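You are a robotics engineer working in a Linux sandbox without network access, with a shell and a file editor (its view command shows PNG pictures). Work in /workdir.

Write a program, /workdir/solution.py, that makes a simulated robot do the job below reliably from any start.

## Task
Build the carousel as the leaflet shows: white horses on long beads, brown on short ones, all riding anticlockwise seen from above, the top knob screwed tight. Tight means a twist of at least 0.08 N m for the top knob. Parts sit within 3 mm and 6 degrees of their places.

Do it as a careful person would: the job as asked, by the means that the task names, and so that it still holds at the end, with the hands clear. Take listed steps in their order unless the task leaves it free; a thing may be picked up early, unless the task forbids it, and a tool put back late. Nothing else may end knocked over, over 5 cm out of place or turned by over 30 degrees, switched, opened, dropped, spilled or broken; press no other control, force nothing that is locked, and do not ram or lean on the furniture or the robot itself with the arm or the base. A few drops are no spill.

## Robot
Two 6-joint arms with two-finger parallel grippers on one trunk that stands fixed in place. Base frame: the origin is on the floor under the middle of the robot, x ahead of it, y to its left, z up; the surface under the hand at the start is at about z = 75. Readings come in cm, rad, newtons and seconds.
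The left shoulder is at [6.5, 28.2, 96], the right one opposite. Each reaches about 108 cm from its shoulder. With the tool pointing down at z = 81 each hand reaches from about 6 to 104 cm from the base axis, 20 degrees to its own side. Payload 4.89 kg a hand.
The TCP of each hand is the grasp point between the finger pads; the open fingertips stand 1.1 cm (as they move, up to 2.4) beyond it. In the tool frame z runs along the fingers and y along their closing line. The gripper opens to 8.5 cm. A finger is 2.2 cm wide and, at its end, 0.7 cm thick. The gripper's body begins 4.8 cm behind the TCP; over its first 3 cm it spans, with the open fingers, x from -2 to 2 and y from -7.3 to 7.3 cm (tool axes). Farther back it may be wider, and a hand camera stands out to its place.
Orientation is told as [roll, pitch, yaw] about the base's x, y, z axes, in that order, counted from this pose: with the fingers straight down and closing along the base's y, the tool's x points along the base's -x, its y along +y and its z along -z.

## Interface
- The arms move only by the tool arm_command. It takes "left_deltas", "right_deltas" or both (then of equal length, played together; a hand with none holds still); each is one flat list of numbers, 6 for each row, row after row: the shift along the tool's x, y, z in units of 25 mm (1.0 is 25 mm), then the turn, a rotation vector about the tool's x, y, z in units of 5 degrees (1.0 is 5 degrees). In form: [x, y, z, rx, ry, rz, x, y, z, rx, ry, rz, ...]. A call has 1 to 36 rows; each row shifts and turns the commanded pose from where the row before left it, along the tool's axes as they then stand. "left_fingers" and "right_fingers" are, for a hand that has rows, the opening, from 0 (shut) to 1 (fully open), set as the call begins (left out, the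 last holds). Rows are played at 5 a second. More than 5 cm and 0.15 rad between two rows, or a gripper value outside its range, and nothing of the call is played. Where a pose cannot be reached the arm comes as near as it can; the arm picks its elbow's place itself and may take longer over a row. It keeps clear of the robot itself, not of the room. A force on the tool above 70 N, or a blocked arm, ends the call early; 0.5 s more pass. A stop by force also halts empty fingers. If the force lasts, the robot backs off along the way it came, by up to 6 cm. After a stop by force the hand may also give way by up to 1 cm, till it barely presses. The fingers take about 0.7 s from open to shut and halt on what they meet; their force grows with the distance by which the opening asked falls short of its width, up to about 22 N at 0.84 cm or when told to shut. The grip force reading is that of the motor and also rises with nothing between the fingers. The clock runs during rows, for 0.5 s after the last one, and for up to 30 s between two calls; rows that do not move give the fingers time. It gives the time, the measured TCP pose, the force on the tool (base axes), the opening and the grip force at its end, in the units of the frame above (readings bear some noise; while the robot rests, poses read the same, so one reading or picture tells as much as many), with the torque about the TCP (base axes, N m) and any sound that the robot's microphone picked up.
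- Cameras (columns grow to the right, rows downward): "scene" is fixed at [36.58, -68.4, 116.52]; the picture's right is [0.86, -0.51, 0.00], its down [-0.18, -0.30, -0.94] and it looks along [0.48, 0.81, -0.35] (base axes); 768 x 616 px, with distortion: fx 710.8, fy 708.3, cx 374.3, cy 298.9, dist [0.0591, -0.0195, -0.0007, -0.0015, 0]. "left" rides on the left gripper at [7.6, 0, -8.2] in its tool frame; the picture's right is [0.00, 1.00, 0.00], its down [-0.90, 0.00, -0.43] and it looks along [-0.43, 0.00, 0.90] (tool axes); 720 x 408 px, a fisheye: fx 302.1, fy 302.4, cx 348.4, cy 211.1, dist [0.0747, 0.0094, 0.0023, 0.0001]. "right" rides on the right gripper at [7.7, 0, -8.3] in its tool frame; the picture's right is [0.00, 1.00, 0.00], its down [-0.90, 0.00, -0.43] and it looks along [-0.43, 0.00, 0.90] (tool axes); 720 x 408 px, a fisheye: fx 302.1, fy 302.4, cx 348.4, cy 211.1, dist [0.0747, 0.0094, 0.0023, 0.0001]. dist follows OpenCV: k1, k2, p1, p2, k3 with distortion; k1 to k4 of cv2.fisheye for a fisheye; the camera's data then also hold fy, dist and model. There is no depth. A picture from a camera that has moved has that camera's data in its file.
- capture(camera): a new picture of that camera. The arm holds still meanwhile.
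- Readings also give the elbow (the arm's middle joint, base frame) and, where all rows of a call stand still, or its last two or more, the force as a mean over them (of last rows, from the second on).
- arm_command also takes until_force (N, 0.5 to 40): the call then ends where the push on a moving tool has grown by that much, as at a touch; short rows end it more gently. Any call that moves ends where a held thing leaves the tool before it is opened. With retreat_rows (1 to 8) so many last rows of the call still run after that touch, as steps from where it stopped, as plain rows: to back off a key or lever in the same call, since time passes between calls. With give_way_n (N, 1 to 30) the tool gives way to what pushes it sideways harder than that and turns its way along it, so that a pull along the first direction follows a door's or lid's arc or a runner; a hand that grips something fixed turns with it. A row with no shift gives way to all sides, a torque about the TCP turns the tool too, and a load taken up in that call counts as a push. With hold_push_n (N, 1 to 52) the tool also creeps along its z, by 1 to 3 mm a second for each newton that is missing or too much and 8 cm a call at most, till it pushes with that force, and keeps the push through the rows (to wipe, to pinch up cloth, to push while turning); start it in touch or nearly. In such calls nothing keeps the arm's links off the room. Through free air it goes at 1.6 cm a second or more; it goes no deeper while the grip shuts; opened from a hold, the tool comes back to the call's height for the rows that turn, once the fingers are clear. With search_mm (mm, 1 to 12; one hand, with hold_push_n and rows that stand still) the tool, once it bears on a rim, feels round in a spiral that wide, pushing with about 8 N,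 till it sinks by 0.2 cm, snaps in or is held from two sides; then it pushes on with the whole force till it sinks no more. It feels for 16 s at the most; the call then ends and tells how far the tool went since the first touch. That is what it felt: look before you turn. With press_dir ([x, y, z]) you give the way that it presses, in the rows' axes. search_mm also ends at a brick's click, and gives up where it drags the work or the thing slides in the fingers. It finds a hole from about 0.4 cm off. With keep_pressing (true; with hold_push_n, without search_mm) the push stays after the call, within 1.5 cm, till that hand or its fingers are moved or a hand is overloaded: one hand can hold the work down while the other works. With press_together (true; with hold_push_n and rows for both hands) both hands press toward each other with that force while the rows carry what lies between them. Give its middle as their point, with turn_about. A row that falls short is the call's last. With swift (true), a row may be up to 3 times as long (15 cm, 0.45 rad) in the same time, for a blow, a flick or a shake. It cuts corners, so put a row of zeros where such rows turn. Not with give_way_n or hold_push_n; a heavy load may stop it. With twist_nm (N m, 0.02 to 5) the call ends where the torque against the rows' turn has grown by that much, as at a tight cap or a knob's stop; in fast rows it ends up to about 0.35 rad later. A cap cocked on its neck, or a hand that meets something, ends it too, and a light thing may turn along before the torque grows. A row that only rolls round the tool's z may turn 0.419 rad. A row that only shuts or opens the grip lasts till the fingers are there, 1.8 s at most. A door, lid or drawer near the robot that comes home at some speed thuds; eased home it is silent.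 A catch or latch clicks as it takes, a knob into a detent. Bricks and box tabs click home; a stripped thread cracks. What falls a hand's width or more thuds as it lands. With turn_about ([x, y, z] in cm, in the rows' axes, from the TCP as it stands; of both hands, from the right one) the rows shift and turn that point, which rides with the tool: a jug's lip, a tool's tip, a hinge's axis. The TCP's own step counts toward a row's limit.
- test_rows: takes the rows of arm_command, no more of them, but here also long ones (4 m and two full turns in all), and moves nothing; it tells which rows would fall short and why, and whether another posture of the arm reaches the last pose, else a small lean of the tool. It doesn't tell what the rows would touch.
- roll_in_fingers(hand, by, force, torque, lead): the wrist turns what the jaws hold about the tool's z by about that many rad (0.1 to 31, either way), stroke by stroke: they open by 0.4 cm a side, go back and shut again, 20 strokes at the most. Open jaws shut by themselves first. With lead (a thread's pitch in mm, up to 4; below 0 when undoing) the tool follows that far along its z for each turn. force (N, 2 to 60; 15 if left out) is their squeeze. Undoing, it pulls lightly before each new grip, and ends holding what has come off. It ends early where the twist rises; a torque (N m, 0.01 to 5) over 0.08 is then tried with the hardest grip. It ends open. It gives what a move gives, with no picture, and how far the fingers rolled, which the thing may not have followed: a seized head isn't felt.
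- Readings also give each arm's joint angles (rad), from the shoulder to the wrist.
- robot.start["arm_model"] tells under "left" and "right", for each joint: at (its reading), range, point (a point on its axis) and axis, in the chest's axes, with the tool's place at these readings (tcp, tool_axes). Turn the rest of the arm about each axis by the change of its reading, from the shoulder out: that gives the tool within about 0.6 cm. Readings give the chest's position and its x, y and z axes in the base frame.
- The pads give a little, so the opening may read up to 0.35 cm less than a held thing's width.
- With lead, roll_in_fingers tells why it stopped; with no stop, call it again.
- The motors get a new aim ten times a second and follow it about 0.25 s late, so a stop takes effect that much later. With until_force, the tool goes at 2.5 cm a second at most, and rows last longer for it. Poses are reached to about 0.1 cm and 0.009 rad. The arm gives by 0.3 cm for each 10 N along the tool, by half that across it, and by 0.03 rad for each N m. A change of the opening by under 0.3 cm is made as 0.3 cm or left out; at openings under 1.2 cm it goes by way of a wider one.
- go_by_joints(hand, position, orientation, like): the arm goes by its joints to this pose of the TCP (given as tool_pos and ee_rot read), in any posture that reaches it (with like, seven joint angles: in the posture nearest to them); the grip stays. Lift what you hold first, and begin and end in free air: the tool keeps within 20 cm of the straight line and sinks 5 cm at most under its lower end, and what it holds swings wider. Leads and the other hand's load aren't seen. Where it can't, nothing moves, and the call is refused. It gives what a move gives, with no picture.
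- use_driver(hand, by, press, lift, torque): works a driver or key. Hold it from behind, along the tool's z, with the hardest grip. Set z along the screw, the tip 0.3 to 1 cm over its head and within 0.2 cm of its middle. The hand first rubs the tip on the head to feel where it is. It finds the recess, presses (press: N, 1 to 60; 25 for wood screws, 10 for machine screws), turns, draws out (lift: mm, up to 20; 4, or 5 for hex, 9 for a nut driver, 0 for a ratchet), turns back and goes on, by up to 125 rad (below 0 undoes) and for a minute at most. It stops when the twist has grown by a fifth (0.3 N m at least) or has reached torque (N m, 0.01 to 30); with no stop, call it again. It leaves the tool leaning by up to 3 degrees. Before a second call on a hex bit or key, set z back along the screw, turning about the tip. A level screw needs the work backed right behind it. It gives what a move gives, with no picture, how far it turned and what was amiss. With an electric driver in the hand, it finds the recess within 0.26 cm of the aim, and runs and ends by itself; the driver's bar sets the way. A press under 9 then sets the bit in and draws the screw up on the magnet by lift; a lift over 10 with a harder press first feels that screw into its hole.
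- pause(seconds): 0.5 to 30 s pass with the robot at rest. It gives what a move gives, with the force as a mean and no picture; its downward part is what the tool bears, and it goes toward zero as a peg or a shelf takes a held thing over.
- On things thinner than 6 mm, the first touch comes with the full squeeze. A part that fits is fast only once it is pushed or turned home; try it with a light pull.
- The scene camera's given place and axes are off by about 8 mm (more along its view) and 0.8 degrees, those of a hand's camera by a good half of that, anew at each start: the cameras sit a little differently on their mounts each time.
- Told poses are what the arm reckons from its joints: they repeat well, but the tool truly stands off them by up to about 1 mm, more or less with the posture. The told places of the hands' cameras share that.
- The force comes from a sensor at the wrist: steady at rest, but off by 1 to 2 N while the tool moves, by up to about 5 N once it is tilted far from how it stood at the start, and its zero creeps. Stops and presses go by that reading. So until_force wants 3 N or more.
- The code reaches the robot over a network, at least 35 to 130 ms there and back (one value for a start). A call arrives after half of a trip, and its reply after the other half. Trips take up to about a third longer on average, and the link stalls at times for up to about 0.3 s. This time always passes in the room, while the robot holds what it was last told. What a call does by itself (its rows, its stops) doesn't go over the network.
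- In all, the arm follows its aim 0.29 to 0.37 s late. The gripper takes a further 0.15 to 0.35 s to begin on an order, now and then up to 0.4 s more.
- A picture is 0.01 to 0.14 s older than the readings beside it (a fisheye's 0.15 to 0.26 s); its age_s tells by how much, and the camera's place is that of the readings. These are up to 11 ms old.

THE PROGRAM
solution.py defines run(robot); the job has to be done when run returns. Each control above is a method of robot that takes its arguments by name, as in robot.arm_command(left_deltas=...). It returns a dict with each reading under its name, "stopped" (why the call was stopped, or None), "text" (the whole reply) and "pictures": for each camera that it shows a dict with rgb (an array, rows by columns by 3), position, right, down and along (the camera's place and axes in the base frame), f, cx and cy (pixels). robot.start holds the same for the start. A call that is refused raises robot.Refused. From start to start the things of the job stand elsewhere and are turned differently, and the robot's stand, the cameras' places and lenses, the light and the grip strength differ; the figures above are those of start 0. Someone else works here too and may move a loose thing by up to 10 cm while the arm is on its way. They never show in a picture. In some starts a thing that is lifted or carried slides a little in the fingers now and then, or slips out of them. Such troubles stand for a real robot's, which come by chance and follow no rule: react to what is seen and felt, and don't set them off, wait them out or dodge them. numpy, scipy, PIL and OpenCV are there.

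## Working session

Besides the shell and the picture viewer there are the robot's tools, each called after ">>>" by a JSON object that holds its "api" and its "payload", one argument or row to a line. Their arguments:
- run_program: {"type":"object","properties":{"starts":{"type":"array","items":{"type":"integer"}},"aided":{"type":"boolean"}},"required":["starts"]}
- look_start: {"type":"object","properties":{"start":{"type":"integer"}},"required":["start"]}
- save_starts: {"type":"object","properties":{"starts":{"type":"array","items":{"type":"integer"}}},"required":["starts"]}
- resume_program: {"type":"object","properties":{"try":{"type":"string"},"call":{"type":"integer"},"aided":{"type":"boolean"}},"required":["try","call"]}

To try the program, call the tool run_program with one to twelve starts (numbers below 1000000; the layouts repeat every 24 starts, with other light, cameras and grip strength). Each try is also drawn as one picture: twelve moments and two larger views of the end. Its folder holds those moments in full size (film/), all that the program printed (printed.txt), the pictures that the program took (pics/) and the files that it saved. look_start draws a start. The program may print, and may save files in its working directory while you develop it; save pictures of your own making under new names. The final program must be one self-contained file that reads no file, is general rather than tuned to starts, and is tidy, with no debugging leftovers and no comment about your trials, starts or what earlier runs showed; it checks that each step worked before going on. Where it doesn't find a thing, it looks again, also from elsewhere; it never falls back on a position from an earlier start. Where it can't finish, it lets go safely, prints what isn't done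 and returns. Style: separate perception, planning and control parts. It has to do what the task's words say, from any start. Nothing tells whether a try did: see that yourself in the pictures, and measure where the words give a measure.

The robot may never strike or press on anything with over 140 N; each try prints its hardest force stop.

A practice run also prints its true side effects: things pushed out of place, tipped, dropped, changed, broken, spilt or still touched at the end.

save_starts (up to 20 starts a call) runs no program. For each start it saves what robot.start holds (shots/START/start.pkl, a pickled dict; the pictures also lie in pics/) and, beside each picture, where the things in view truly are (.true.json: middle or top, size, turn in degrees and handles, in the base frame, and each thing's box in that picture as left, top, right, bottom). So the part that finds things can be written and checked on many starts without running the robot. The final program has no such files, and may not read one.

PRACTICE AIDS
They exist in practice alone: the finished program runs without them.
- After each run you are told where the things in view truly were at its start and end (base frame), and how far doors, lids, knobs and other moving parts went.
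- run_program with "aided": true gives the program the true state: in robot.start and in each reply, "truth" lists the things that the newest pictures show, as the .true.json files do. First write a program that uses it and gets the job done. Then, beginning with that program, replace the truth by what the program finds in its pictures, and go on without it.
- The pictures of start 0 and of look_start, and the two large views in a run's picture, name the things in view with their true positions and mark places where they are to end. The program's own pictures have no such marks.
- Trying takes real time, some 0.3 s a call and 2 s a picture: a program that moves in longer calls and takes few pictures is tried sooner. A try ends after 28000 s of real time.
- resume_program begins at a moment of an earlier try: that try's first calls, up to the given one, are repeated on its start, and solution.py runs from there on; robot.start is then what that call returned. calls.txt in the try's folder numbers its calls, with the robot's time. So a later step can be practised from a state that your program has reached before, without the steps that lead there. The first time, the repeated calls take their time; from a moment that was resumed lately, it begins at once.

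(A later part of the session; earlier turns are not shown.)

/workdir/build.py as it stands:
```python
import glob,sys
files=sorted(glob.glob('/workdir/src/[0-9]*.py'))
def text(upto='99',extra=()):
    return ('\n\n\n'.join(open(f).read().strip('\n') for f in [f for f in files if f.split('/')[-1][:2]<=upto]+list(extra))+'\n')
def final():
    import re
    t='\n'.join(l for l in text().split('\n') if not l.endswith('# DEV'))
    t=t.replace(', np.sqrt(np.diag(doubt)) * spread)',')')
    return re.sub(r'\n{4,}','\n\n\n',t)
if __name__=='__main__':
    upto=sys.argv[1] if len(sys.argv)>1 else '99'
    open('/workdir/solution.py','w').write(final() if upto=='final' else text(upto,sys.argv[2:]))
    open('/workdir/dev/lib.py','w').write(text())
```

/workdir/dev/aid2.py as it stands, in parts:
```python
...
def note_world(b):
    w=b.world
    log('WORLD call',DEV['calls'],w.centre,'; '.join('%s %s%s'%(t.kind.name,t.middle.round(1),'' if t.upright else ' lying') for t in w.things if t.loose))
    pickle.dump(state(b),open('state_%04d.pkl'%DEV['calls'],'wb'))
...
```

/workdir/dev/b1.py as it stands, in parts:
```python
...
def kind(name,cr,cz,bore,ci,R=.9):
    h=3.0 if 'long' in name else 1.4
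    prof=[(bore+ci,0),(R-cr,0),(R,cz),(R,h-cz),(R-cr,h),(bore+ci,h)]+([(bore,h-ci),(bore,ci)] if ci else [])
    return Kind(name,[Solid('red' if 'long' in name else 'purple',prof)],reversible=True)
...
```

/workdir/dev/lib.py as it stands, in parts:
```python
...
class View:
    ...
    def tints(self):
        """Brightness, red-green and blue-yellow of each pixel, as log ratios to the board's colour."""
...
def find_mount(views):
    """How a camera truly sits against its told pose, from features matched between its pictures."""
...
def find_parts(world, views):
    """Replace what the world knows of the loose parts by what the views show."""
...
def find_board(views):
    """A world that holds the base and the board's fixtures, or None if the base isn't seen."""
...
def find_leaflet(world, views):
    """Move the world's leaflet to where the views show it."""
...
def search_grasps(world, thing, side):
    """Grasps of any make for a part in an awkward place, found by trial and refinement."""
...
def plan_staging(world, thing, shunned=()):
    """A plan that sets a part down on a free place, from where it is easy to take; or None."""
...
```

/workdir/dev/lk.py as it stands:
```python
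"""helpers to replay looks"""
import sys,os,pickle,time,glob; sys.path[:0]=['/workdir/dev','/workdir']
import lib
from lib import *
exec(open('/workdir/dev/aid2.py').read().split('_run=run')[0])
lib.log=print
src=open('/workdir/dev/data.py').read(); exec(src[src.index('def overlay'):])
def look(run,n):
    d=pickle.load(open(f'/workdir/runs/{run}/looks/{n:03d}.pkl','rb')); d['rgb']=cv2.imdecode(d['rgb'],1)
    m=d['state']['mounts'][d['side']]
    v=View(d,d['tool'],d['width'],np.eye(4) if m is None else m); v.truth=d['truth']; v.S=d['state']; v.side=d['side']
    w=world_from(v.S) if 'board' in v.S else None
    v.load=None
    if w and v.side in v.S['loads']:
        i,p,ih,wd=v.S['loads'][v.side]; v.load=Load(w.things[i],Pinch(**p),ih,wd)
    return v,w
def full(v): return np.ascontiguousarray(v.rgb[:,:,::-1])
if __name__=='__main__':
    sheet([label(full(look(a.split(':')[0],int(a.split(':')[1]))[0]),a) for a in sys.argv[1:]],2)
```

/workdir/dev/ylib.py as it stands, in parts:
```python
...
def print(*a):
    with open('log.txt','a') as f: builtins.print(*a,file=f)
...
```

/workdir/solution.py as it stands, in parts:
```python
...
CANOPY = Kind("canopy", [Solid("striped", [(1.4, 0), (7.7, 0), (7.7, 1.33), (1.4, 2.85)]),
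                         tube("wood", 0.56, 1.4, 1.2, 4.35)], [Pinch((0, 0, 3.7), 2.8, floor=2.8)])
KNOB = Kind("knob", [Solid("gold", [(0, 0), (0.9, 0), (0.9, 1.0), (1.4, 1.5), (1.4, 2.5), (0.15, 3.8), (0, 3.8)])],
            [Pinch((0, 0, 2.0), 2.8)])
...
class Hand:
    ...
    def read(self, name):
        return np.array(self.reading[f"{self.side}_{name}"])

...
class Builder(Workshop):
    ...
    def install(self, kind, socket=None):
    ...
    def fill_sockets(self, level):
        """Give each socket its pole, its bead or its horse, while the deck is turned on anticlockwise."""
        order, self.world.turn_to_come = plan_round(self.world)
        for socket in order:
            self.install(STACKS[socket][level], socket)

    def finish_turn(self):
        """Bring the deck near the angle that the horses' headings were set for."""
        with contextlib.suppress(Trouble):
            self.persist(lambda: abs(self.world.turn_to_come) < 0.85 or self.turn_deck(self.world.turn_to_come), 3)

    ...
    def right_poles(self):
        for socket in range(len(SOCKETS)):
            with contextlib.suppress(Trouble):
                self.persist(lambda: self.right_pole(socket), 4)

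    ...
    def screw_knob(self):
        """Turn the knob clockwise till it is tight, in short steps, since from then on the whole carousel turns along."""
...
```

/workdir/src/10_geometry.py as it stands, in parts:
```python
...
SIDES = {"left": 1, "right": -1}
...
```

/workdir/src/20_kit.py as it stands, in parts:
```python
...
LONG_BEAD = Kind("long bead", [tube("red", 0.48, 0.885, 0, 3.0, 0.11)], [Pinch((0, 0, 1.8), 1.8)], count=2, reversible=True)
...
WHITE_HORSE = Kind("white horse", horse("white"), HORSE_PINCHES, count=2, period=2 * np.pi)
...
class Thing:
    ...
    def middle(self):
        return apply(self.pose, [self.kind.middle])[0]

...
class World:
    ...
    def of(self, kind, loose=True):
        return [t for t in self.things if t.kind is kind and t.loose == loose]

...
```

```bash
cd /workdir; cat > dev/exp.py <<'EOF'
b.fill_sockets(2); b.finish_turn(); b.right_poles(); note_world(b)
b.install(CANOPY); note_world(b)
b.install(KNOB); note_world(b)
b.screw_knob()
EOF
python build.py 99 dev/aid2.py dev/resume.py; python -c "import ast;ast.parse(open('solution.py').read())"
```

```text
(no output)
```

>>> {"api": "resume_program", "payload": {
  "try": "018_start71",
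  "call": 438,
  "aided": true
}}

```text
start 71: the program ran to its end; ended at 1683 s after 439 calls; force stops 0; side effects: none; picture: runs/019_start71/film.png
truly, at the start (base frame, cm): carousel deck middle [86.5, 27.0, 77.6], turned -90.0 degrees; centre column middle [67.9, 24.6, 80.1], turned 148.0 degrees; striped canopy middle [86.5, -28.0, 78.1], turned -90.0 degrees; carousel pole middle [74.0, 24.5, 81.2], turned -90.0 degrees; long bead middle [94.9, -2.1, 77.4], turned -92.0 degrees; carousel horse middle [97.4, -16.1, 77.8], turned 91.0 degrees; carousel pole middle [74.0, 19.5, 81.2], turned -90.0 degrees; short bead middle [66.8, 2.2, 76.6], turned 30.0 degrees; carousel horse middle [90.0, -14.2, 78.7], turned -90.0 degrees; carousel pole middle [74.0, 14.5, 81.2], turned -90.0 degrees; long bead middle [64.9, -20.7, 77.4], turned -56.0 degrees; carousel horse middle [67.4, -6.3, 78.7], turned -165.0 degrees; carousel pole middle [74.0, 9.5, 81.2], turned -90.0 degrees; short bead middle [72.1, 0.6, 76.6], turned 162.0 degrees; carousel horse middle [97.0, 11.5, 77.8], turned 119.0 degrees; top knob middle [64.9, -32.0, 77.3], turned -168.0 degrees
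truly, at the end (base frame, cm): carousel deck middle [84.8, -0.5, 79.8], turned 178.0 degrees; centre column middle [84.8, -0.5, 85.7], turned 170.0 degrees; striped canopy middle [84.9, -0.5, 90.9], turned -75.0 degrees; carousel pole middle [88.6, 3.0, 84.2], turned 107.0 degrees; long bead middle [81.3, 3.2, 81.8], turned 43.0 degrees; carousel horse middle [81.3, 3.1, 84.6], turned -135.0 degrees; carousel pole middle [88.4, -4.3, 84.2], turned -113.0 degrees; short bead middle [81.0, -4.0, 81.0], turned 17.0 degrees; carousel horse middle [81.1, -4.1, 83.0], turned -46.0 degrees; carousel pole middle [81.0, -4.1, 84.2], turned 179.0 degrees; long bead middle [88.3, -4.3, 81.8], turned -33.0 degrees; carousel horse middle [88.4, -4.2, 84.6], turned 43.0 degrees; carousel pole middle [81.3, 3.2, 84.2], turned 169.0 degrees; carousel horse middle [88.5, 3.1, 83.0], turned 133.0 degrees; top knob middle [84.8, -0.5, 95.1], turned -125.0 degrees
```

```bash
cd /workdir; grep "TROUBLE\|FETCH\|ASIDE\|LINE UP\|TWIST\|leeway\|Traceback\|RIGHT\|STRAIGHT" runs/019_start71/log.txt | cut -c1-170; grep TRUE runs/019_start71/log.txt | tail -2
```

```text
FETCH brown horse [97.02 11.43 77.8 ] left (-61, 60) w 1.5 open 3.0 cost 1.1 [-1.11  1.96  3.9 ]
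ASIDE brown horse [66.98  4.47 75.9 ] (-48, 60) cost 1.6
FETCH brown horse [66.9   4.58 78.7 ] left (-138, 50) w 5.1 open 6.6 cost 0.9 [2.56 2.31 2.89]
LINE UP brown horse 1 (50, 50) cost 1.8 open 6.5 [-2.21 -2.66  2.88] 8
FETCH white horse [67.31 -6.24 78.71] left (-74, 50) w 5.1 open 6.6 cost 1.0 [-0.93  3.32  2.89]
LINE UP white horse 0 (-39, 50) cost 0.5 open 6.5 [-2.66  2.2   2.89] 8
FETCH brown horse [ 92.29 -14.48  77.32] right (176, -25) w 5.1 open 6.5 cost 1.3 [-0.97  0.05  4.39]
ASIDE brown horse [ 62.59 -22.99  76.65] (-148, -38) cost 7.1
FETCH brown horse [ 64.98 -21.56  76.65] right (34, -38) w 5.1 open 6.6 cost 0.7 [1.21 0.83 4.25]
LINE UP brown horse 3 (-42, 52) cost 1.2 open 6.4 [-2.62  2.41  2.76] 8
FETCH white horse [ 67.11 -13.62  78.71] right (78, 50) w 5.1 open 6.6 cost 1.1 [-0.74 -3.37  2.89]
LINE UP white horse 2 (-45, 50) cost 1.3 open 6.5 [-2.44  2.46  2.88] 8
RIGHT 0 right (48, 45) cost 1.3 [ 0.03 -0.    9.9 ]
RIGHT 1 left (-60, 45) cost 1.2 [0.08 0.02 9.9 ]
RIGHT 2 right (36, 45) cost 1.3 [ 0.2 -0.   9.9]
RIGHT 3 right (0, 45) cost 1.0 [-0.04  0.11  9.9 ]
FETCH canopy [ 86.51 -28.07  78.09] right (24, 30) w 2.8 open 4.3 cost 0.5 [-1.06 -0.47  4.35]
LINE UP canopy None (40, 30) cost 0.6 open 4.1 [-0.89 -0.73  4.35] 8
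FETCH knob [ 64.92 -32.22  77.31] right (12, -30) w 2.8 open 4.3 cost 0.9 [1.14 0.24 4.35]
LINE UP knob None (45, 60) cost 0.6 open 4.2 [-1.59 -1.59  3.9 ] 8
   TWIST [0.14 0.11 0.14 0.11 0.17 0.15] [0.05 0.06 0.03 0.05 0.04 0.04] 0.0975
   TWIST [0.19 0.18 0.17 0.15 0.35 0.33] [0.05 0.06 0.05 0.06 0.06 0.07] 0.19166666666666665
TRUE deck 178 [84.8 -0.5] |P-0-0/t0 H+2  |P+0+0/t0 H+1  |P-0-0/t0 H+0  |P-0-0/t0 H+0  
TRUE deck 178 [84.8 -0.5] |P-1+0/t0 H+2  |P+0+0/t0 H+1  |P+0+0/t0 H+0  |P-0-0/t0 H+0  
```

```bash
cd /workdir; python build.py 99 dev/aid2.py; cd dev; (SEED=1 OMP_NUM_THREADS=1 timeout 500 python fake2.py 0,3,4,5,8,9 2>&1 | cut -c1-200 > /tmp/fa.txt &  SEED=1 OMP_NUM_THREADS=1 timeout 500 python fake2.py 10,12,15,16,18,23 2>&1 | cut -c1-200 > /tmp/fb.txt; wait); cat /tmp/fa.txt /tmp/fb.txt
```

```text
0 clock 1186 calls 660 pics 75 cpu 21 {'FETCH': 18, 'DRAG': 6, 'ASIDE': 2} [] 
3 clock 1232 calls 660 pics 70 cpu 21 {'FETCH': 16, 'DRAG': 7, 'ASIDE': 0} [] 
4 clock 1188 calls 656 pics 73 cpu 28 {'FETCH': 17, 'DRAG': 7, 'ASIDE': 1} [] 
5 clock 1294 calls 708 pics 76 cpu 21 {'FETCH': 18, 'DRAG': 7, 'ASIDE': 2} [] 
8 clock 1240 calls 682 pics 76 cpu 23 {'FETCH': 18, 'DRAG': 7, 'ASIDE': 2} [] 
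9 clock 1282 calls 704 pics 79 cpu 22 {'FETCH': 19, 'DRAG': 7, 'ASIDE': 3} [] 
10 clock 1311 calls 710 pics 79 cpu 27 {'FETCH': 19, 'DRAG': 7, 'ASIDE': 3} [] 
12 clock 1152 calls 639 pics 70 cpu 20 {'FETCH': 16, 'DRAG': 7, 'ASIDE': 0} [] 
15 clock 1187 calls 647 pics 72 cpu 20 {'FETCH': 17, 'DRAG': 6, 'ASIDE': 1} [] 
16 clock 1190 calls 654 pics 73 cpu 25 {'FETCH': 17, 'DRAG': 7, 'ASIDE': 1} [] 
18 clock 1232 calls 684 pics 78 cpu 24 {'FETCH': 19, 'DRAG': 6, 'ASIDE': 3} [] 
23 clock 1350 calls 732 pics 82 cpu 28 {'FETCH': 20, 'DRAG': 7, 'ASIDE': 4} [] 
```

>>> {"api": "run_program", "payload": {
  "starts": [72,75,76,77,80,81,82,84,87,88,90,95],
  "aided": true
}}

```text
start 72: the program did not end by itself; ended at 96 s after 45 calls; force stops 0; side effects: ride deck is still touched; picture: runs/020_start72/film.png
truly, at the start (base frame, cm): carousel deck middle [89.3, 34.7, 77.6], turned 143.0 degrees; centre column middle [66.6, 23.4, 80.1], turned -167.0 degrees; striped canopy middle [86.5, -23.0, 78.1], turned -90.0 degrees; carousel pole middle [74.0, 29.5, 81.2], turned -90.0 degrees; long bead middle [98.9, 11.5, 76.5], turned 108.0 degrees; carousel horse middle [71.8, -3.9, 78.7], turned 84.0 degrees; carousel pole middle [74.0, 24.5, 81.2], turned -90.0 degrees; short bead middle [98.1, -11.5, 75.7], turned -91.0 degrees; carousel horse middle [79.9, 16.2, 78.7], turned -61.0 degrees; carousel pole middle [74.0, 19.5, 81.2], turned -90.0 degrees; long bead middle [64.3, -25.3, 77.4], turned 178.0 degrees; carousel horse middle [66.4, 8.9, 78.7], turned -15.0 degrees; carousel pole middle [74.0, 14.5, 81.2], turned -90.0 degrees; short bead middle [69.6, 2.6, 76.6], turned -30.0 degrees; carousel horse middle [67.7, 15.1, 78.7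], turned 40.0 degrees; top knob middle [74.0, -26.5, 77.8], turned -90.0 degrees
truly, at the end (base frame, cm): carousel deck middle [72.8, 2.4, 96.8], turned 166.0 degrees; centre column middle [66.6, 23.4, 80.1], turned -167.0 degrees; striped canopy middle [86.5, -23.0, 78.1], turned -90.0 degrees; carousel pole middle [74.0, 29.5, 81.2], turned -90.0 degrees; long bead middle [98.9, 11.5, 76.5], turned 108.0 degrees; carousel horse middle [71.8, -3.9, 78.7], turned 84.0 degrees; carousel pole middle [74.0, 24.5, 81.2], turned -90.0 degrees; short bead middle [98.1, -11.5, 75.7], turned -91.0 degrees; carousel horse middle [79.9, 16.2, 78.7], turned -61.0 degrees; carousel pole middle [74.0, 19.5, 81.2], turned -90.0 degrees; long bead middle [64.3, -25.3, 77.4], turned 178.0 degrees; carousel horse middle [66.4, 8.9, 78.7], turned -15.0 degrees; carousel pole middle [74.0, 14.5, 81.2], turned -90.0 degrees; short bead middle [69.6, 2.6, 76.6], turned -30.0 degrees; carousel horse middle [67.7, 15.1, 78.7], turned 40.0 degrees; top knob middle [74.0, -26.5, 77.8], turned -90.0 degrees

start 75: the program ran to its end; ended at 1557 s after 718 calls; force stops 0; side effects: none; picture: runs/020_start75/film.png
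truly, at the start (base frame, cm): carousel deck middle [90.6, 22.0, 77.6], turned 104.0 degrees; centre column middle [86.1, 5.2, 80.1], turned -65.0 degrees; striped canopy middle [86.5, -33.0, 78.1], turned -90.0 degrees; carousel pole middle [74.0, 19.5, 81.2], turned -90.0 degrees; long bead middle [78.2, -16.0, 77.4], turned -171.0 degrees; carousel horse middle [99.8, -26.6, 77.8], turned -107.0 degrees; carousel pole middle [74.0, 14.5, 81.2], turned -90.0 degrees; short bead middle [76.4, -20.3, 76.6], turned 38.0 degrees; carousel horse middle [85.2, -18.4, 78.7], turned -66.0 degrees; carousel pole middle [74.0, 9.5, 81.2], turned -90.0 degrees; long bead middle [74.0, -30.5, 77.4], turned -90.0 degrees; carousel horse middle [64.7, 24.0, 78.7], turned -31.0 degrees; carousel pole middle [74.0, 4.5, 81.2], turned -90.0 degrees; short bead middle [70.1, 5.1, 76.6], turned -18.0 degrees; carousel horse middle [70.9, -5.1, 78.7], turned 9.0 degrees; top knob middle [64.2, -30.8, 77.3], turned -73.0 degrees
truly, at the end (base frame, cm): carousel deck middle [85.1, -5.4, 79.8], turned -38.0 degrees; centre column middle [85.1, -5.4, 85.7], turned 109.0 degrees; striped canopy middle [85.1, -5.4, 90.9], turned -112.0 degrees; carousel pole middle [90.2, -4.9, 84.2], turned -65.0 degrees; long bead middle [84.5, -0.2, 81.8], turned 163.0 degrees; carousel horse middle [85.7, -10.4, 84.6], turned 8.0 degrees; carousel pole middle [79.9, -5.9, 84.2], turned 131.0 degrees; carousel horse middle [90.2, -4.7, 83.0], turned 96.0 degrees; carousel pole middle [84.5, -0.2, 84.2], turned 142.0 degrees; long bead middle [85.6, -10.5, 81.8], turned 68.0 degrees; carousel horse middle [84.4, -0.1, 84.6], turned -173.0 degrees; carousel pole middle [85.6, -10.5, 84.2], turned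 172.0 degrees; short bead middle [79.9, -5.9, 81.0], turned -68.0 degrees; carousel horse middle [79.9, -6.0, 83.0], turned -83.0 degrees; top knob middle [85.1, -5.4, 95.1], turned -174.0 degrees
The carousel is built and its knob is tight.

start 76: the program ran to its end; ended at 1701 s after 756 calls; force stops 0; side effects: none; picture: runs/020_start76/film.png
truly, at the start (base frame, cm): carousel deck middle [86.5, 32.0, 77.6], turned -90.0 degrees; centre column middle [71.4, 11.3, 80.1], turned -173.0 degrees; striped canopy middle [86.5, -23.0, 78.1], turned -90.0 degrees; carousel pole middle [74.0, 29.5, 81.2], turned -90.0 degrees; long bead middle [79.0, 20.4, 77.4], turned -120.0 degrees; carousel horse middle [68.4, -11.1, 78.7], turned 46.0 degrees; carousel pole middle [74.0, 24.5, 81.2], turned -90.0 degrees; short bead middle [86.9, 14.4, 76.6], turned -61.0 degrees; carousel horse middle [96.8, -10.1, 77.8], turned 118.0 degrees; carousel pole middle [74.0, 19.5, 81.2], turned -90.0 degrees; long bead middle [64.2, -24.7, 77.4], turned -125.0 degrees; carousel horse middle [67.4, 3.8, 78.7], turned -34.0 degrees; carousel pole middle [74.0, 14.5, 81.2], turned -90.0 degrees; short bead middle [71.3, -5.0, 76.6], turned 51.0 degrees; carousel horse middle [66.3, 34.3, 78.7], turned -129.0 degrees; top knob middle [74.0, -26.5, 77.8], turned -90.0 degrees
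truly, at the end (base frame, cm): carousel deck middle [85.0, 4.7, 79.8], turned -165.0 degrees; centre column middle [85.0, 4.7, 85.7], turned 70.0 degrees; striped canopy middle [85.0, 4.7, 90.9], turned -71.0 degrees; carousel pole middle [87.6, 9.1, 84.2], turned 136.0 degrees; long bead middle [89.5, 2.0, 81.8], turned 60.0 degrees; carousel horse middle [89.5, 2.2, 84.6], turned 63.0 degrees; carousel pole middle [89.5, 2.0, 84.2], turned 48.0 degrees; short bead middle [87.6, 9.1, 81.0], turned -68.0 degrees; carousel horse middle [87.5, 9.1, 83.0], turned 151.0 degrees; carousel pole middle [82.4, 0.2, 84.2], turned -173.0 degrees; long bead middle [80.4, 7.3, 81.8], turned 76.0 degrees; carousel horse middle [80.4, 7.1, 84.6], turned -120.0 degrees; carousel pole middle [80.4, 7.2, 84.2], turned 169.0 degrees; short bead middle [82.4, 0.2, 81.0], turned 121.0 degrees; carousel horse middle [82.5, 0.1, 83.0], turned -31.0 degrees; top knob middle [85.0, 4.7, 95.1], turned 132.0 degrees
The carousel is built and its knob is tight.

start 77: the simulator could not run this start; take another

start 80: the simulator could not run this start; take another

start 81: the program ran to its end; ended at 1628 s after 768 calls; force stops 0; side effects: none; picture: runs/020_start81/film.png
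truly, at the start (base frame, cm): carousel deck middle [92.6, 28.5, 77.6], turned 165.0 degrees; centre column middle [79.4, 15.2, 80.1], turned -33.0 degrees; striped canopy middle [86.5, -33.0, 78.1], turned -90.0 degrees; carousel pole middle [74.0, 19.5, 81.2], turned -90.0 degrees; long bead middle [64.6, 3.2, 77.4], turned 23.0 degrees; carousel horse middle [97.1, -4.2, 77.8], turned -150.0 degrees; carousel pole middle [74.0, 14.5, 81.2], turned -90.0 degrees; short bead middle [77.9, -18.4, 76.6], turned 30.0 degrees; carousel horse middle [66.2, -13.4, 78.7], turned -28.0 degrees; carousel pole middle [74.0, 9.5, 81.2], turned -90.0 degrees; long bead middle [74.0, -30.5, 77.4], turned -90.0 degrees; carousel horse middle [92.5, 14.8, 78.7], turned -85.0 degrees; carousel pole middle [74.0, 4.5, 81.2], turned -90.0 degrees; short bead middle [98.9, -12.9, 75.7], turned -168.0 degrees; carousel horse middle [78.4, 24.4, 78.7], turned -107.0 degrees; top knob middle [64.4, -36.5, 77.3], turned -5.0 degrees
truly, at the end (base frame, cm): carousel deck middle [85.1, -5.6, 79.8], turned -22.0 degrees; centre column middle [85.1, -5.6, 85.7], turned -95.0 degrees; striped canopy middle [85.1, -5.6, 90.9], turned -93.0 degrees; carousel pole middle [87.1, -10.4, 84.2], turned 0.0 degrees; long bead middle [80.3, -7.5, 81.8], turned 173.0 degrees; carousel horse middle [89.8, -3.6, 84.6], turned 113.0 degrees; carousel pole middle [80.3, -7.5, 84.2], turned 154.0 degrees; short bead middle [87.1, -10.4, 81.0], turned 161.0 degrees; carousel horse middle [83.1, -0.9, 83.0], turned -158.0 degrees; carousel pole middle [83.1, -0.8, 84.2], turned 154.0 degrees; long bead middle [89.9, -3.6, 81.8], turned 177.0 degrees; carousel horse middle [80.4, -7.6, 84.6], turned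 -68.0 degrees; carousel pole middle [89.9, -3.7, 84.2], turned -33.0 degrees; short bead middle [83.1, -0.7, 81.0], turned 127.0 degrees; carousel horse middle [87.2, -10.3, 83.0], turned 22.0 degrees; top knob middle [85.2, -5.5, 95.1], turned -144.0 degrees
The carousel is built and its knob is tight.

start 82: the program ran to its end; ended at 1584 s after 747 calls; force stops 0; side effects: none; picture: runs/020_start82/film.png
truly, at the start (base frame, cm): carousel deck middle [93.3, 26.7, 77.6], turned -83.0 degrees; centre column middle [88.9, 14.3, 80.1], turned -86.0 degrees; striped canopy middle [86.5, -33.0, 78.1], turned -90.0 degrees; carousel pole middle [74.0, 19.5, 81.2], turned -90.0 degrees; long bead middle [87.7, -15.7, 77.4], turned 38.0 degrees; carousel horse middle [77.0, -18.8, 78.7], turned 128.0 degrees; carousel pole middle [74.0, 14.5, 81.2], turned -90.0 degrees; short bead middle [72.0, 0.5, 76.6], turned -105.0 degrees; carousel horse middle [88.9, -22.3, 78.7], turned 5.0 degrees; carousel pole middle [74.0, 9.5, 81.2], turned -90.0 degrees; long bead middle [74.0, -30.5, 77.4], turned -90.0 degrees; carousel horse middle [92.2, 10.3, 78.7], turned 1.0 degrees; carousel pole middle [74.0, 4.5, 81.2], turned -90.0 degrees; short bead middle [69.9, -7.4, 76.6], turned 90.0 degrees; carousel horse middle [68.4, 23.1, 78.7], turned 47.0 degrees; top knob middle [74.0, -36.5, 77.8], turned -90.0 degrees
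truly, at the end (base frame, cm): carousel deck middle [85.2, -5.5, 79.8], turned 66.0 degrees; centre column middle [85.2, -5.5, 85.7], turned 77.0 degrees; striped canopy middle [85.2, -5.6, 90.9], turned -93.0 degrees; carousel pole middle [90.1, -3.7, 84.2], turned 98.0 degrees; long bead middle [90.1, -3.7, 81.8], turned 174.0 degrees; carousel horse middle [80.4, -7.4, 84.6], turned -67.0 degrees; carousel pole middle [80.3, -7.4, 84.2], turned 156.0 degrees; short bead middle [87.1, -10.3, 81.0], turned -7.0 degrees; carousel horse middle [83.3, -0.8, 83.0], turned -164.0 degrees; carousel pole middle [83.4, -0.7, 84.2], turned 150.0 degrees; long bead middle [80.3, -7.3, 81.8], turned -98.0 degrees; carousel horse middle [90.0, -3.6, 84.6], turned 112.0 degrees; carousel pole middle [87.1, -10.4, 84.2], turned -175.0 degrees; short bead middle [83.4, -0.7, 81.0], turned 66.0 degrees; carousel horse middle [87.2, -10.3, 83.0], turned 21.0 degrees; top knob middle [85.2, -5.5, 95.1], turned 109.0 degrees
The carousel is built and its knob is tight.

start 84: the program ran to its end; ended at 1475 s after 736 calls; force stops 0; side effects: none; picture: runs/020_start84/film.png
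truly, at the start (base frame, cm): carousel deck middle [86.5, 17.0, 77.6], turned -90.0 degrees; centre column middle [65.0, 15.5, 80.1], turned -180.0 degrees; striped canopy middle [86.5, -38.0, 78.1], turned -90.0 degrees; carousel pole middle [74.0, 14.5, 81.2], turned -90.0 degrees; long bead middle [87.3, -22.2, 77.4], turned 12.0 degrees; carousel horse middle [65.0, 0.7, 78.7], turned 162.0 degrees; carousel pole middle [74.0, 9.5, 81.2], turned -90.0 degrees; short bead middle [74.7, -4.0, 76.6], turned 121.0 degrees; carousel horse middle [65.8, -14.7, 78.7], turned -155.0 degrees; carousel pole middle [74.0, 4.5, 81.2], turned -90.0 degrees; long bead middle [74.0, -35.5, 77.4], turned -90.0 degrees; carousel horse middle [66.8, 8.8, 78.7], turned -108.0 degrees; carousel pole middle [74.0, -0.5, 81.2], turned -90.0 degrees; short bead middle [71.1, -8.1, 76.6], turned 114.0 degrees; carousel horse middle [87.4, 4.7, 78.7], turned -125.0 degrees; top knob middle [74.0, -41.5, 77.8], turned -90.0 degrees
truly, at the end (base frame, cm): carousel deck middle [84.9, -10.5, 79.8], turned 72.0 degrees; centre column middle [84.9, -10.5, 85.7], turned 166.0 degrees; striped canopy middle [84.9, -10.5, 90.9], turned -87.0 degrees; carousel pole middle [89.5, -8.2, 84.2], turned -29.0 degrees; long bead middle [89.5, -8.2, 81.8], turned -146.0 degrees; carousel horse middle [80.3, -12.9, 84.6], turned -62.0 degrees; carousel pole middle [87.2, -15.1, 84.2], turned -118.0 degrees; short bead middle [87.2, -15.2, 81.0], turned -48.0 degrees; carousel horse middle [82.4, -6.0, 83.0], turned -150.0 degrees; carousel pole middle [80.2, -12.8, 84.2], turned 147.0 degrees; long bead middle [80.2, -12.8, 81.8], turned -95.0 degrees; carousel horse middle [89.4, -8.1, 84.6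], turned 119.0 degrees; carousel pole middle [82.5, -5.9, 84.2], turned 158.0 degrees; short bead middle [82.5, -5.9, 81.0], turned 125.0 degrees; carousel horse middle [87.3, -15.1, 83.0], turned 26.0 degrees; top knob middle [84.9, -10.5, 95.1], turned 117.0 degrees
The carousel is built and its knob is tight.

start 87: the program ran to its end; ended at 1651 s after 792 calls; force stops 0; side effects: none; picture: runs/020_start87/film.png
truly, at the start (base frame, cm): carousel deck middle [86.5, 32.0, 77.6], turned -90.0 degrees; centre column middle [66.4, 16.3, 80.1], turned 47.0 degrees; striped canopy middle [86.5, -23.0, 78.1], turned -90.0 degrees; carousel pole middle [74.0, 29.5, 81.2], turned -90.0 degrees; long bead middle [68.9, 6.5, 77.4], turned -129.0 degrees; carousel horse middle [72.3, 1.9, 78.7], turned 155.0 degrees; carousel pole middle [74.0, 24.5, 81.2], turned -90.0 degrees; short bead middle [86.7, -7.9, 76.6], turned 41.0 degrees; carousel horse middle [64.3, -5.9, 78.7], turned -20.0 degrees; carousel pole middle [74.0, 19.5, 81.2], turned -90.0 degrees; long bead middle [65.2, -24.7, 77.4], turned 98.0 degrees; carousel horse middle [78.0, -9.0, 78.7], turned -97.0 degrees; carousel pole middle [74.0, 14.5, 81.2], turned -90.0 degrees; short bead middle [78.7, 17.9, 76.6], turned -65.0 degrees; carousel horse middle [64.4, 34.0, 78.7], turned 145.0 degrees; top knob middle [74.0, -26.5, 77.8], turned -90.0 degrees
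truly, at the end (base frame, cm): carousel deck middle [85.0, 4.6, 79.8], turned 177.0 degrees; centre column middle [85.0, 4.6, 85.7], turned 42.0 degrees; striped canopy middle [85.0, 4.6, 90.9], turned -77.0 degrees; carousel pole middle [88.8, 8.1, 84.2], turned 125.0 degrees; long bead middle [88.5, 0.8, 81.8], turned 45.0 degrees; carousel horse middle [88.5, 0.8, 84.6], turned 42.0 degrees; carousel pole middle [88.4, 0.7, 84.2], turned 32.0 degrees; short bead middle [88.8, 8.1, 81.0], turned -74.0 degrees; carousel horse middle [81.2, 1.0, 83.0], turned -49.0 degrees; carousel pole middle [81.2, 1.2, 84.2], turned 161.0 degrees; long bead middle [81.5, 8.5, 81.8], turned -77.0 degrees; carousel horse middle [81.3, 8.4, 84.6], turned -138.0 degrees; carousel pole middle [81.5, 8.5, 84.2], turned 171.0 degrees; short bead middle [81.1, 1.2, 81.0], turned -77.0 degrees; carousel horse middle [88.7, 8.2, 83.0], turned 132.0 degrees; top knob middle [85.0, 4.7, 95.1], turned 91.0 degrees
The carousel is built and its knob is tight.

start 88: the program ran to its end; ended at 1861 s after 884 calls; force stops 0; side effects: none; picture: runs/020_start88/film.png
truly, at the start (base frame, cm): carousel deck middle [86.5, 32.0, 77.6], turned -90.0 degrees; centre column middle [71.1, 34.7, 80.1], turned 24.0 degrees; striped canopy middle [86.5, -23.0, 78.1], turned -90.0 degrees; carousel pole middle [74.0, 29.5, 81.2], turned -90.0 degrees; long bead middle [69.9, 25.3, 77.4], turned -144.0 degrees; carousel horse middle [67.3, 15.2, 78.7], turned -22.0 degrees; carousel pole middle [74.0, 24.5, 81.2], turned -90.0 degrees; short bead middle [65.6, 1.6, 76.6], turned 72.0 degrees; carousel horse middle [67.0, -6.2, 78.7], turned 165.0 degrees; carousel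 pole middle [74.0, 19.5, 81.2], turned -90.0 degrees; long bead middle [64.7, -16.5, 77.4], turned -26.0 degrees; carousel horse middle [98.5, 13.1, 77.8], turned 88.0 degrees; carousel pole middle [74.0, 14.5, 81.2], turned -90.0 degrees; short bead middle [94.8, -4.9, 76.6], turned 38.0 degrees; carousel horse middle [69.7, 3.5, 78.7], turned -95.0 degrees; top knob middle [74.0, -26.5, 77.8], turned -90.0 degrees
truly, at the end (base frame, cm): carousel deck middle [84.8, 4.5, 79.8], turned 176.0 degrees; centre column middle [84.8, 4.5, 85.7], turned -134.0 degrees; striped canopy middle [84.8, 4.6, 90.9], turned -78.0 degrees; carousel pole middle [88.7, 7.9, 84.2], turned 110.0 degrees; long bead middle [81.4, 8.4, 81.8], turned 109.0 degrees; carousel horse middle [81.2, 8.4, 84.6], turned -138.0 degrees; carousel pole middle [88.1, 0.5, 84.2], turned 24.0 degrees; short bead middle [88.7, 7.9, 81.0], turned -20.0 degrees; carousel horse middle [88.6, 7.9, 83.0], turned 130.0 degrees; carousel pole middle [80.8, 1.2, 84.2], turned 166.0 degrees; long bead middle [88.1, 0.5, 81.8], turned 107.0 degrees; carousel horse middle [88.2, 0.6, 84.6], turned 39.0 degrees; carousel pole middle [81.4, 8.5, 84.2], turned 170.0 degrees; short bead middle [80.8, 1.1, 81.0], turned 41.0 degrees; carousel horse middle [80.8, 1.1, 83.0], turned -49.0 degrees; top knob middle [84.8, 4.5, 95.1], turned 111.0 degrees
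The carousel is built and its knob is tight.

start 90: the program ran to its end; ended at 1537 s after 755 calls; force stops 0; side effects: none; picture: runs/020_start90/film.png
truly, at the start (base frame, cm): carousel deck middle [95.4, 35.1, 77.6], turned 167.0 degrees; centre column middle [72.2, 16.8, 80.1], turned -138.0 degrees; striped canopy middle [91.5, -18.0, 78.1], turned -90.0 degrees; carousel pole middle [79.0, 34.5, 81.2], turned -90.0 degrees; long bead middle [104.1, -2.7, 76.5], turned 180.0 degrees; carousel horse middle [72.2, 22.1, 78.7], turned 165.0 degrees; carousel pole middle [79.0, 29.5, 81.2], turned -90.0 degrees; short bead middle [71.6, 9.1, 76.6], turned -55.0 degrees; carousel horse middle [93.7, -5.7, 78.7], turned 10.0 degrees; carousel pole middle [79.0, 24.5, 81.2], turned -90.0 degrees; long bead middle [79.0, -15.5, 77.4], turned -90.0 degrees; carousel horse middle [70.2, 28.7, 78.7], turned 72.0 degrees; carousel pole middle [79.0, 19.5, 81.2], turned -90.0 degrees; short bead middle [80.0, 11.8, 76.6], turned 168.0 degrees; carousel horse middle [76.2, 5.6, 78.7], turned 66.0 degrees; top knob middle [79.0, -21.5, 77.8], turned -90.0 degrees
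truly, at the end (base frame, cm): carousel deck middle [90.0, 9.6, 79.8], turned 35.0 degrees; centre column middle [90.0, 9.6, 85.7], turned -109.0 degrees; striped canopy middle [90.0, 9.6, 90.9], turned -82.0 degrees; long bead middle [91.0, 14.7, 81.8], turned 107.0 degrees; carousel horse middle [89.2, 4.5, 84.6], turned -9.0 degrees; carousel pole middle [95.1, 8.4, 84.2], turned -51.0 degrees; short bead middle [84.9, 10.5, 81.0], turned -31.0 degrees; carousel horse middle [85.0, 10.4, 83.0], turned -102.0 degrees; carousel pole middle [89.1, 4.5, 84.2], turned -160.0 degrees; long bead middle [89.0, 4.5, 81.8], turned -47.0 degrees; carousel horse middle [90.8, 14.7, 84.6], turned 168.0 degrees; carousel pole middle [84.9, 10.5, 84.2], turned 161.0 degrees; short bead middle [95.1, 8.5, 81.0], turned 37.0 degrees; carousel horse middle [95.1, 8.6, 83.0], turned 80.0 degrees; top knob middle [90.0, 9.6, 95.1], turned -82.0 degrees
The carousel is built and its knob is tight.

start 95: the program ran to its end; ended at 1692 s after 788 calls; force stops 0; side effects: none; picture: runs/020_start95/film.png
truly, at the start (base frame, cm): carousel deck middle [86.5, 27.0, 77.6], turned -90.0 degrees; centre column middle [67.9, 24.6, 80.1], turned 148.0 degrees; striped canopy middle [86.5, -28.0, 78.1], turned -90.0 degrees; carousel pole middle [74.0, 24.5, 81.2], turned -90.0 degrees; long bead middle [94.9, -2.1, 77.4], turned -92.0 degrees; carousel horse middle [97.4, -16.1, 77.8], turned 91.0 degrees; carousel pole middle [74.0, 19.5, 81.2], turned -90.0 degrees; short bead middle [66.8, 2.2, 76.6], turned 30.0 degrees; carousel horse middle [90.0, -14.2, 78.7], turned -90.0 degrees; carousel pole middle [74.0, 14.5, 81.2], turned -90.0 degrees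; long bead middle [64.9, -20.7, 77.4], turned -56.0 degrees; carousel horse middle [67.4, -6.3, 78.7], turned -165.0 degrees; carousel pole middle [74.0, 9.5, 81.2], turned -90.0 degrees; short bead middle [72.1, 0.6, 76.6], turned 162.0 degrees; carousel horse middle [97.0, 11.5, 77.8], turned 119.0 degrees; top knob middle [64.9, -32.0, 77.3], turned -168.0 degrees
truly, at the end (base frame, cm): carousel deck middle [84.8, -0.5, 79.8], turned 178.0 degrees; centre column middle [84.8, -0.5, 85.7], turned -177.0 degrees; striped canopy middle [84.8, -0.5, 90.9], turned -76.0 degrees; carousel pole middle [88.7, 2.9, 84.2], turned 100.0 degrees; long bead middle [81.4, 3.3, 81.8], turned 51.0 degrees; carousel horse middle [88.4, -4.2, 84.6], turned 44.0 degrees; carousel pole middle [88.3, -4.3, 84.2], turned -102.0 degrees; short bead middle [81.0, -4.0, 81.0], turned 17.0 degrees; carousel horse middle [88.6, 3.0, 83.0], turned 134.0 degrees; carousel pole middle [81.0, -4.0, 84.2], turned 177.0 degrees; long bead middle [88.3, -4.4, 81.8], turned -77.0 degrees; carousel horse middle [81.2, 3.2, 84.6], turned -137.0 degrees; carousel pole middle [81.3, 3.3, 84.2], turned 178.0 degrees; short bead middle [88.7, 2.9, 81.0], turned 71.0 degrees; carousel horse middle [81.0, -4.1, 83.0], turned -48.0 degrees; top knob middle [84.8, -0.5, 95.1], turned -146.0 degrees
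The carousel is built and its knob is tight.
```

```bash
cd /workdir; ls runs | tail -14; cat runs/020_start72/printed.txt; tail -8 runs/020_start72/log.txt | cut -c1-220; tail -4 runs/020_start72/calls.txt | cut -c1-200; for s in 77 80; do ls runs/020_start$s; tail -3 runs/020_start$s/log.txt | cut -c1-200; done; free -m; df -h /workdir | tail -1; dmesg 2>/dev/null | tail -5; cat /sys/fs/cgroup/memory.events /sys/fs/cgroup/memory.max /sys/fs/cgroup/memory.peak 2>/dev/null
```

```text
018_start71
019_start71
020_start72
020_start75
020_start76
020_start77
020_start80
020_start81
020_start82
020_start84
020_start87
020_start88
020_start90
020_start95
      .38 l t 77.2 n 1 [86.41 35.11 83.39] e [ 0.02 -0.04 -0.04] F [-1.2  2.2  1.8] -0.24 w 4.72   
      .39 l t 79.7 n 9 [88.27 34.73 79.35] e [ 0.02 -0.02 -0.  ] F [-1.   1.   1.3] -0.13 w 4.72 until_for  
      .40 l t 81.1 n 1 [88.27 34.76 79.36] e [0.01 0.02 0.01] F [-0.4  1.7  2. ] -0.13 w 3.16 left_fing  
      .41 l t 82.4 n 3 [88.24 34.74 81.94] e [-0.02 -0.01 -0.01] F [-0.9  1.1  0.6] -0.13 w 3.16   
LINE UP deck None (10, 50) cost 0.7 open 4.6 [-1.88 -0.32  4.07] 8
      .43 l t 94.4 n 52 [71.76  2.24 98.58] e [-0.06  0.07 -0.03] F [-0.6  1.8  1.7] -0.27 w 3.16   
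   LOOK 11 call 45 cpu 20 deck [72.8, 2.4, 96.8] y166 t0 z95.1; horse [71.8, -3.9, 78.7] y84 t0 z75.9; pole [74.0, 14.5, 81.2] y-90 t0 z75.9
   held deck [sup 0.75 n 258] [-0.07 -0.14 -0.14] [-0.02 -0.38  0.78]
42 90.5 s arm_command
43 94.4 s arm_command
44 95.5 s pause
45 95.5 s capture
log.txt
looks
pics
printed.txt
solution.py
   cand pole 0.31 0.73 224.0 [79.03  9.46 81.19] 1.0
   cand white horse 0.55 0.8 455.0 [74.37  2.02 78.69] 1.0
   cand white horse 0.47 0.77 452.5 [101.6   11.88  77.8 ] 1.0
log.txt
looks
pics
printed.txt
solution.py
   cand pole 0.28 0.77 231.0 [79.06  4.58 81.18] 1.0
   cand white horse 0.54 0.72 449.5 [ 72.18 -20.62  78.69] 1.0
   cand white horse 0.42 0.72 441.5 [103.57  -5.54  77.79] 1.0
               total        used        free      shared  buff/cache   available
Mem:            3984         358        3524          13         332        3626
Swap:              0           0           0
/dev/vda        252G  4.7G   77G   6% /
```

```bash
cd /workdir/dev; cat > r4.py <<'EOF'
from lk import *
import resource
def rss(): return resource.getrusage(resource.RUSAGE_SELF).ru_maxrss//1024
lib.log=lambda *a:None
print('import',rss())
views=[look('020_start75',n)[0] for n in range(10)]
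print('views',rss())
m={s:find_mount([v for v in views if v.side==s]) for s in SIDES}
for v in views: v.camera=v.told@m[v.side]
print('mount',rss()); t=time.process_time()
w=find_board(views); print('board',rss())
find_leaflet(w,views); print('leaflet',rss())
find_parts(w,views); print('parts',rss(),time.process_time()-t)
print({k:(v.dtype,v.nbytes) for k,v in views[0].shades.items()},views[0].tints.dtype)
print([ (t.kind.name,t.middle.round(2)) for t in w.things if t.loose])
t=w.of(LONG_BEAD)[0]; search_grasps(w,t,'left'); print('search',rss())
plan_staging(w,w.of(WHITE_HORSE)[0]); print('stage',rss())
EOF
python r4.py
```

```text
import 158
views 158
mount 228
board 310
leaflet 310
parts 444 18.316231062
{'blue': (dtype('float32'), 1175040), 'yellow': (dtype('float32'), 1175040), np.str_('wood'): (dtype('float32'), 1175040), 'red': (dtype('float32'), 1175040), 'white': (dtype('float32'), 1175040), 'teal': (dtype('float32'), 1175040), 'gold': (dtype('float32'), 1175040), 'brown': (dtype('float32'), 1175040), 'purple': (dtype('float32'), 1175040)} float32
[('deck', array([90.47, 21.98, 77.58])), ('canopy', array([ 86.54, -33.  ,  78.09])), ('column', array([86.06,  5.2 , 80.09])), ('pole', array([73.95, 14.55, 81.19])), ('pole', array([73.96, 19.49, 81.19])), ('pole', array([73.95,  9.53, 81.18])), ('pole', array([73.94,  4.56, 81.18])), ('white horse', array([64.71, 24.02, 78.71])), ('white horse', array([ 99.83, -26.62,  77.81])), ('brown horse', array([70.96, -5.02, 78.7 ])), ('brown horse', array([ 85.16, -18.31,  78.71])), ('knob', array([ 64.11, -30.74,  77.3 ])), ('long bead', array([ 78.21, -15.98,  77.41])), ('long bead', array([ 74.  , -30.46,  77.39])), ('short bead', array([70.08,  5.12, 76.59])), ('short bead', array([ 76.4 , -20.3 ,  76.61]))]
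search 567
stage 567
```

```bash
cd /workdir; for s in 75 76 81 82 84 87 88 90 95; do echo "== $s"; grep "TROUBLE\|STRAIGHTEN\|TWIST\|Traceback\|leeway" runs/020_start$s/log.txt | cut -c1-125; done
```

```text
== 75
   TWIST [ 0.04 -0.1  -0.06 -0.11  0.04  0.01] [-0.17 -0.16 -0.14 -0.17 -0.14 -0.15] 0.125
   TWIST [-0.02 -0.07  0.03 -0.02  0.   -0.02] [-0.18 -0.18 -0.18 -0.2  -0.2  -0.18] 0.18416666666666665
== 76
   TWIST [-0.06 -0.07 -0.04 -0.05 -0.05 -0.08] [-0.18 -0.19 -0.19 -0.18 -0.2  -0.19] 0.1333333333333333
   TWIST [-0.1  -0.12 -0.02 -0.04  0.11  0.06] [-0.23 -0.21 -0.24 -0.22 -0.2  -0.21] 0.2458333333333333
== 81
   TWIST [0.21 0.15 0.14 0.1  0.15 0.11] [-0.01 -0.01 -0.02 -0.02 -0.03 -0.01] 0.14166666666666666
   TWIST [0.28 0.24 0.17 0.17 0.12 0.11] [-0.04 -0.03 -0.04 -0.03 -0.04 -0.03] 0.17750000000000002
== 82
   TWIST [0.21 0.13 0.16 0.09 0.15 0.1 ] [-0.09 -0.09 -0.08 -0.08 -0.11 -0.08] 0.21333333333333332
== 84
   TWIST [0.26 0.23 0.27 0.25 0.3  0.27] [0.13 0.14 0.13 0.12 0.13 0.13] 0.14250000000000002
   TWIST [0.31 0.26 0.38 0.34 0.39 0.35] [0.12 0.11 0.12 0.12 0.13 0.1 ] 0.24833333333333335
== 87
   TWIST [0.17 0.16 0.2  0.17 0.2  0.18] [0.07 0.07 0.06 0.05 0.06 0.05] 0.1275
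   TWIST [0.24 0.15 0.17 0.11 0.18 0.17] [0.04 0.03 0.01 0.06 0.02 0.06] 0.12083333333333333
== 88
TROUBLE Mislaid the long bead slipped out of the fingers
TROUBLE Mislaid the long bead slipped out of the fingers
TROUBLE Mislaid the long bead slipped out of the fingers
   TWIST [0.25 0.2  0.21 0.18 0.28 0.18] [0.06 0.05 0.08 0.07 0.07 0.08] 0.14416666666666667
== 90
   TWIST [ 0.01 -0.01  0.04  0.    0.16  0.09] [-0.07 -0.05 -0.07 -0.08 -0.05 -0.06] 0.13583333333333336
   TWIST [0.21 0.12 0.21 0.14 0.11 0.1 ] [-0.11 -0.09 -0.1  -0.12 -0.11 -0.09] 0.24333333333333332
== 95
   TWIST [-0.01 -0.05  0.16  0.06  0.2   0.15] [-0.13 -0.11 -0.1  -0.12 -0.11 -0.14] 0.26083333333333336
```

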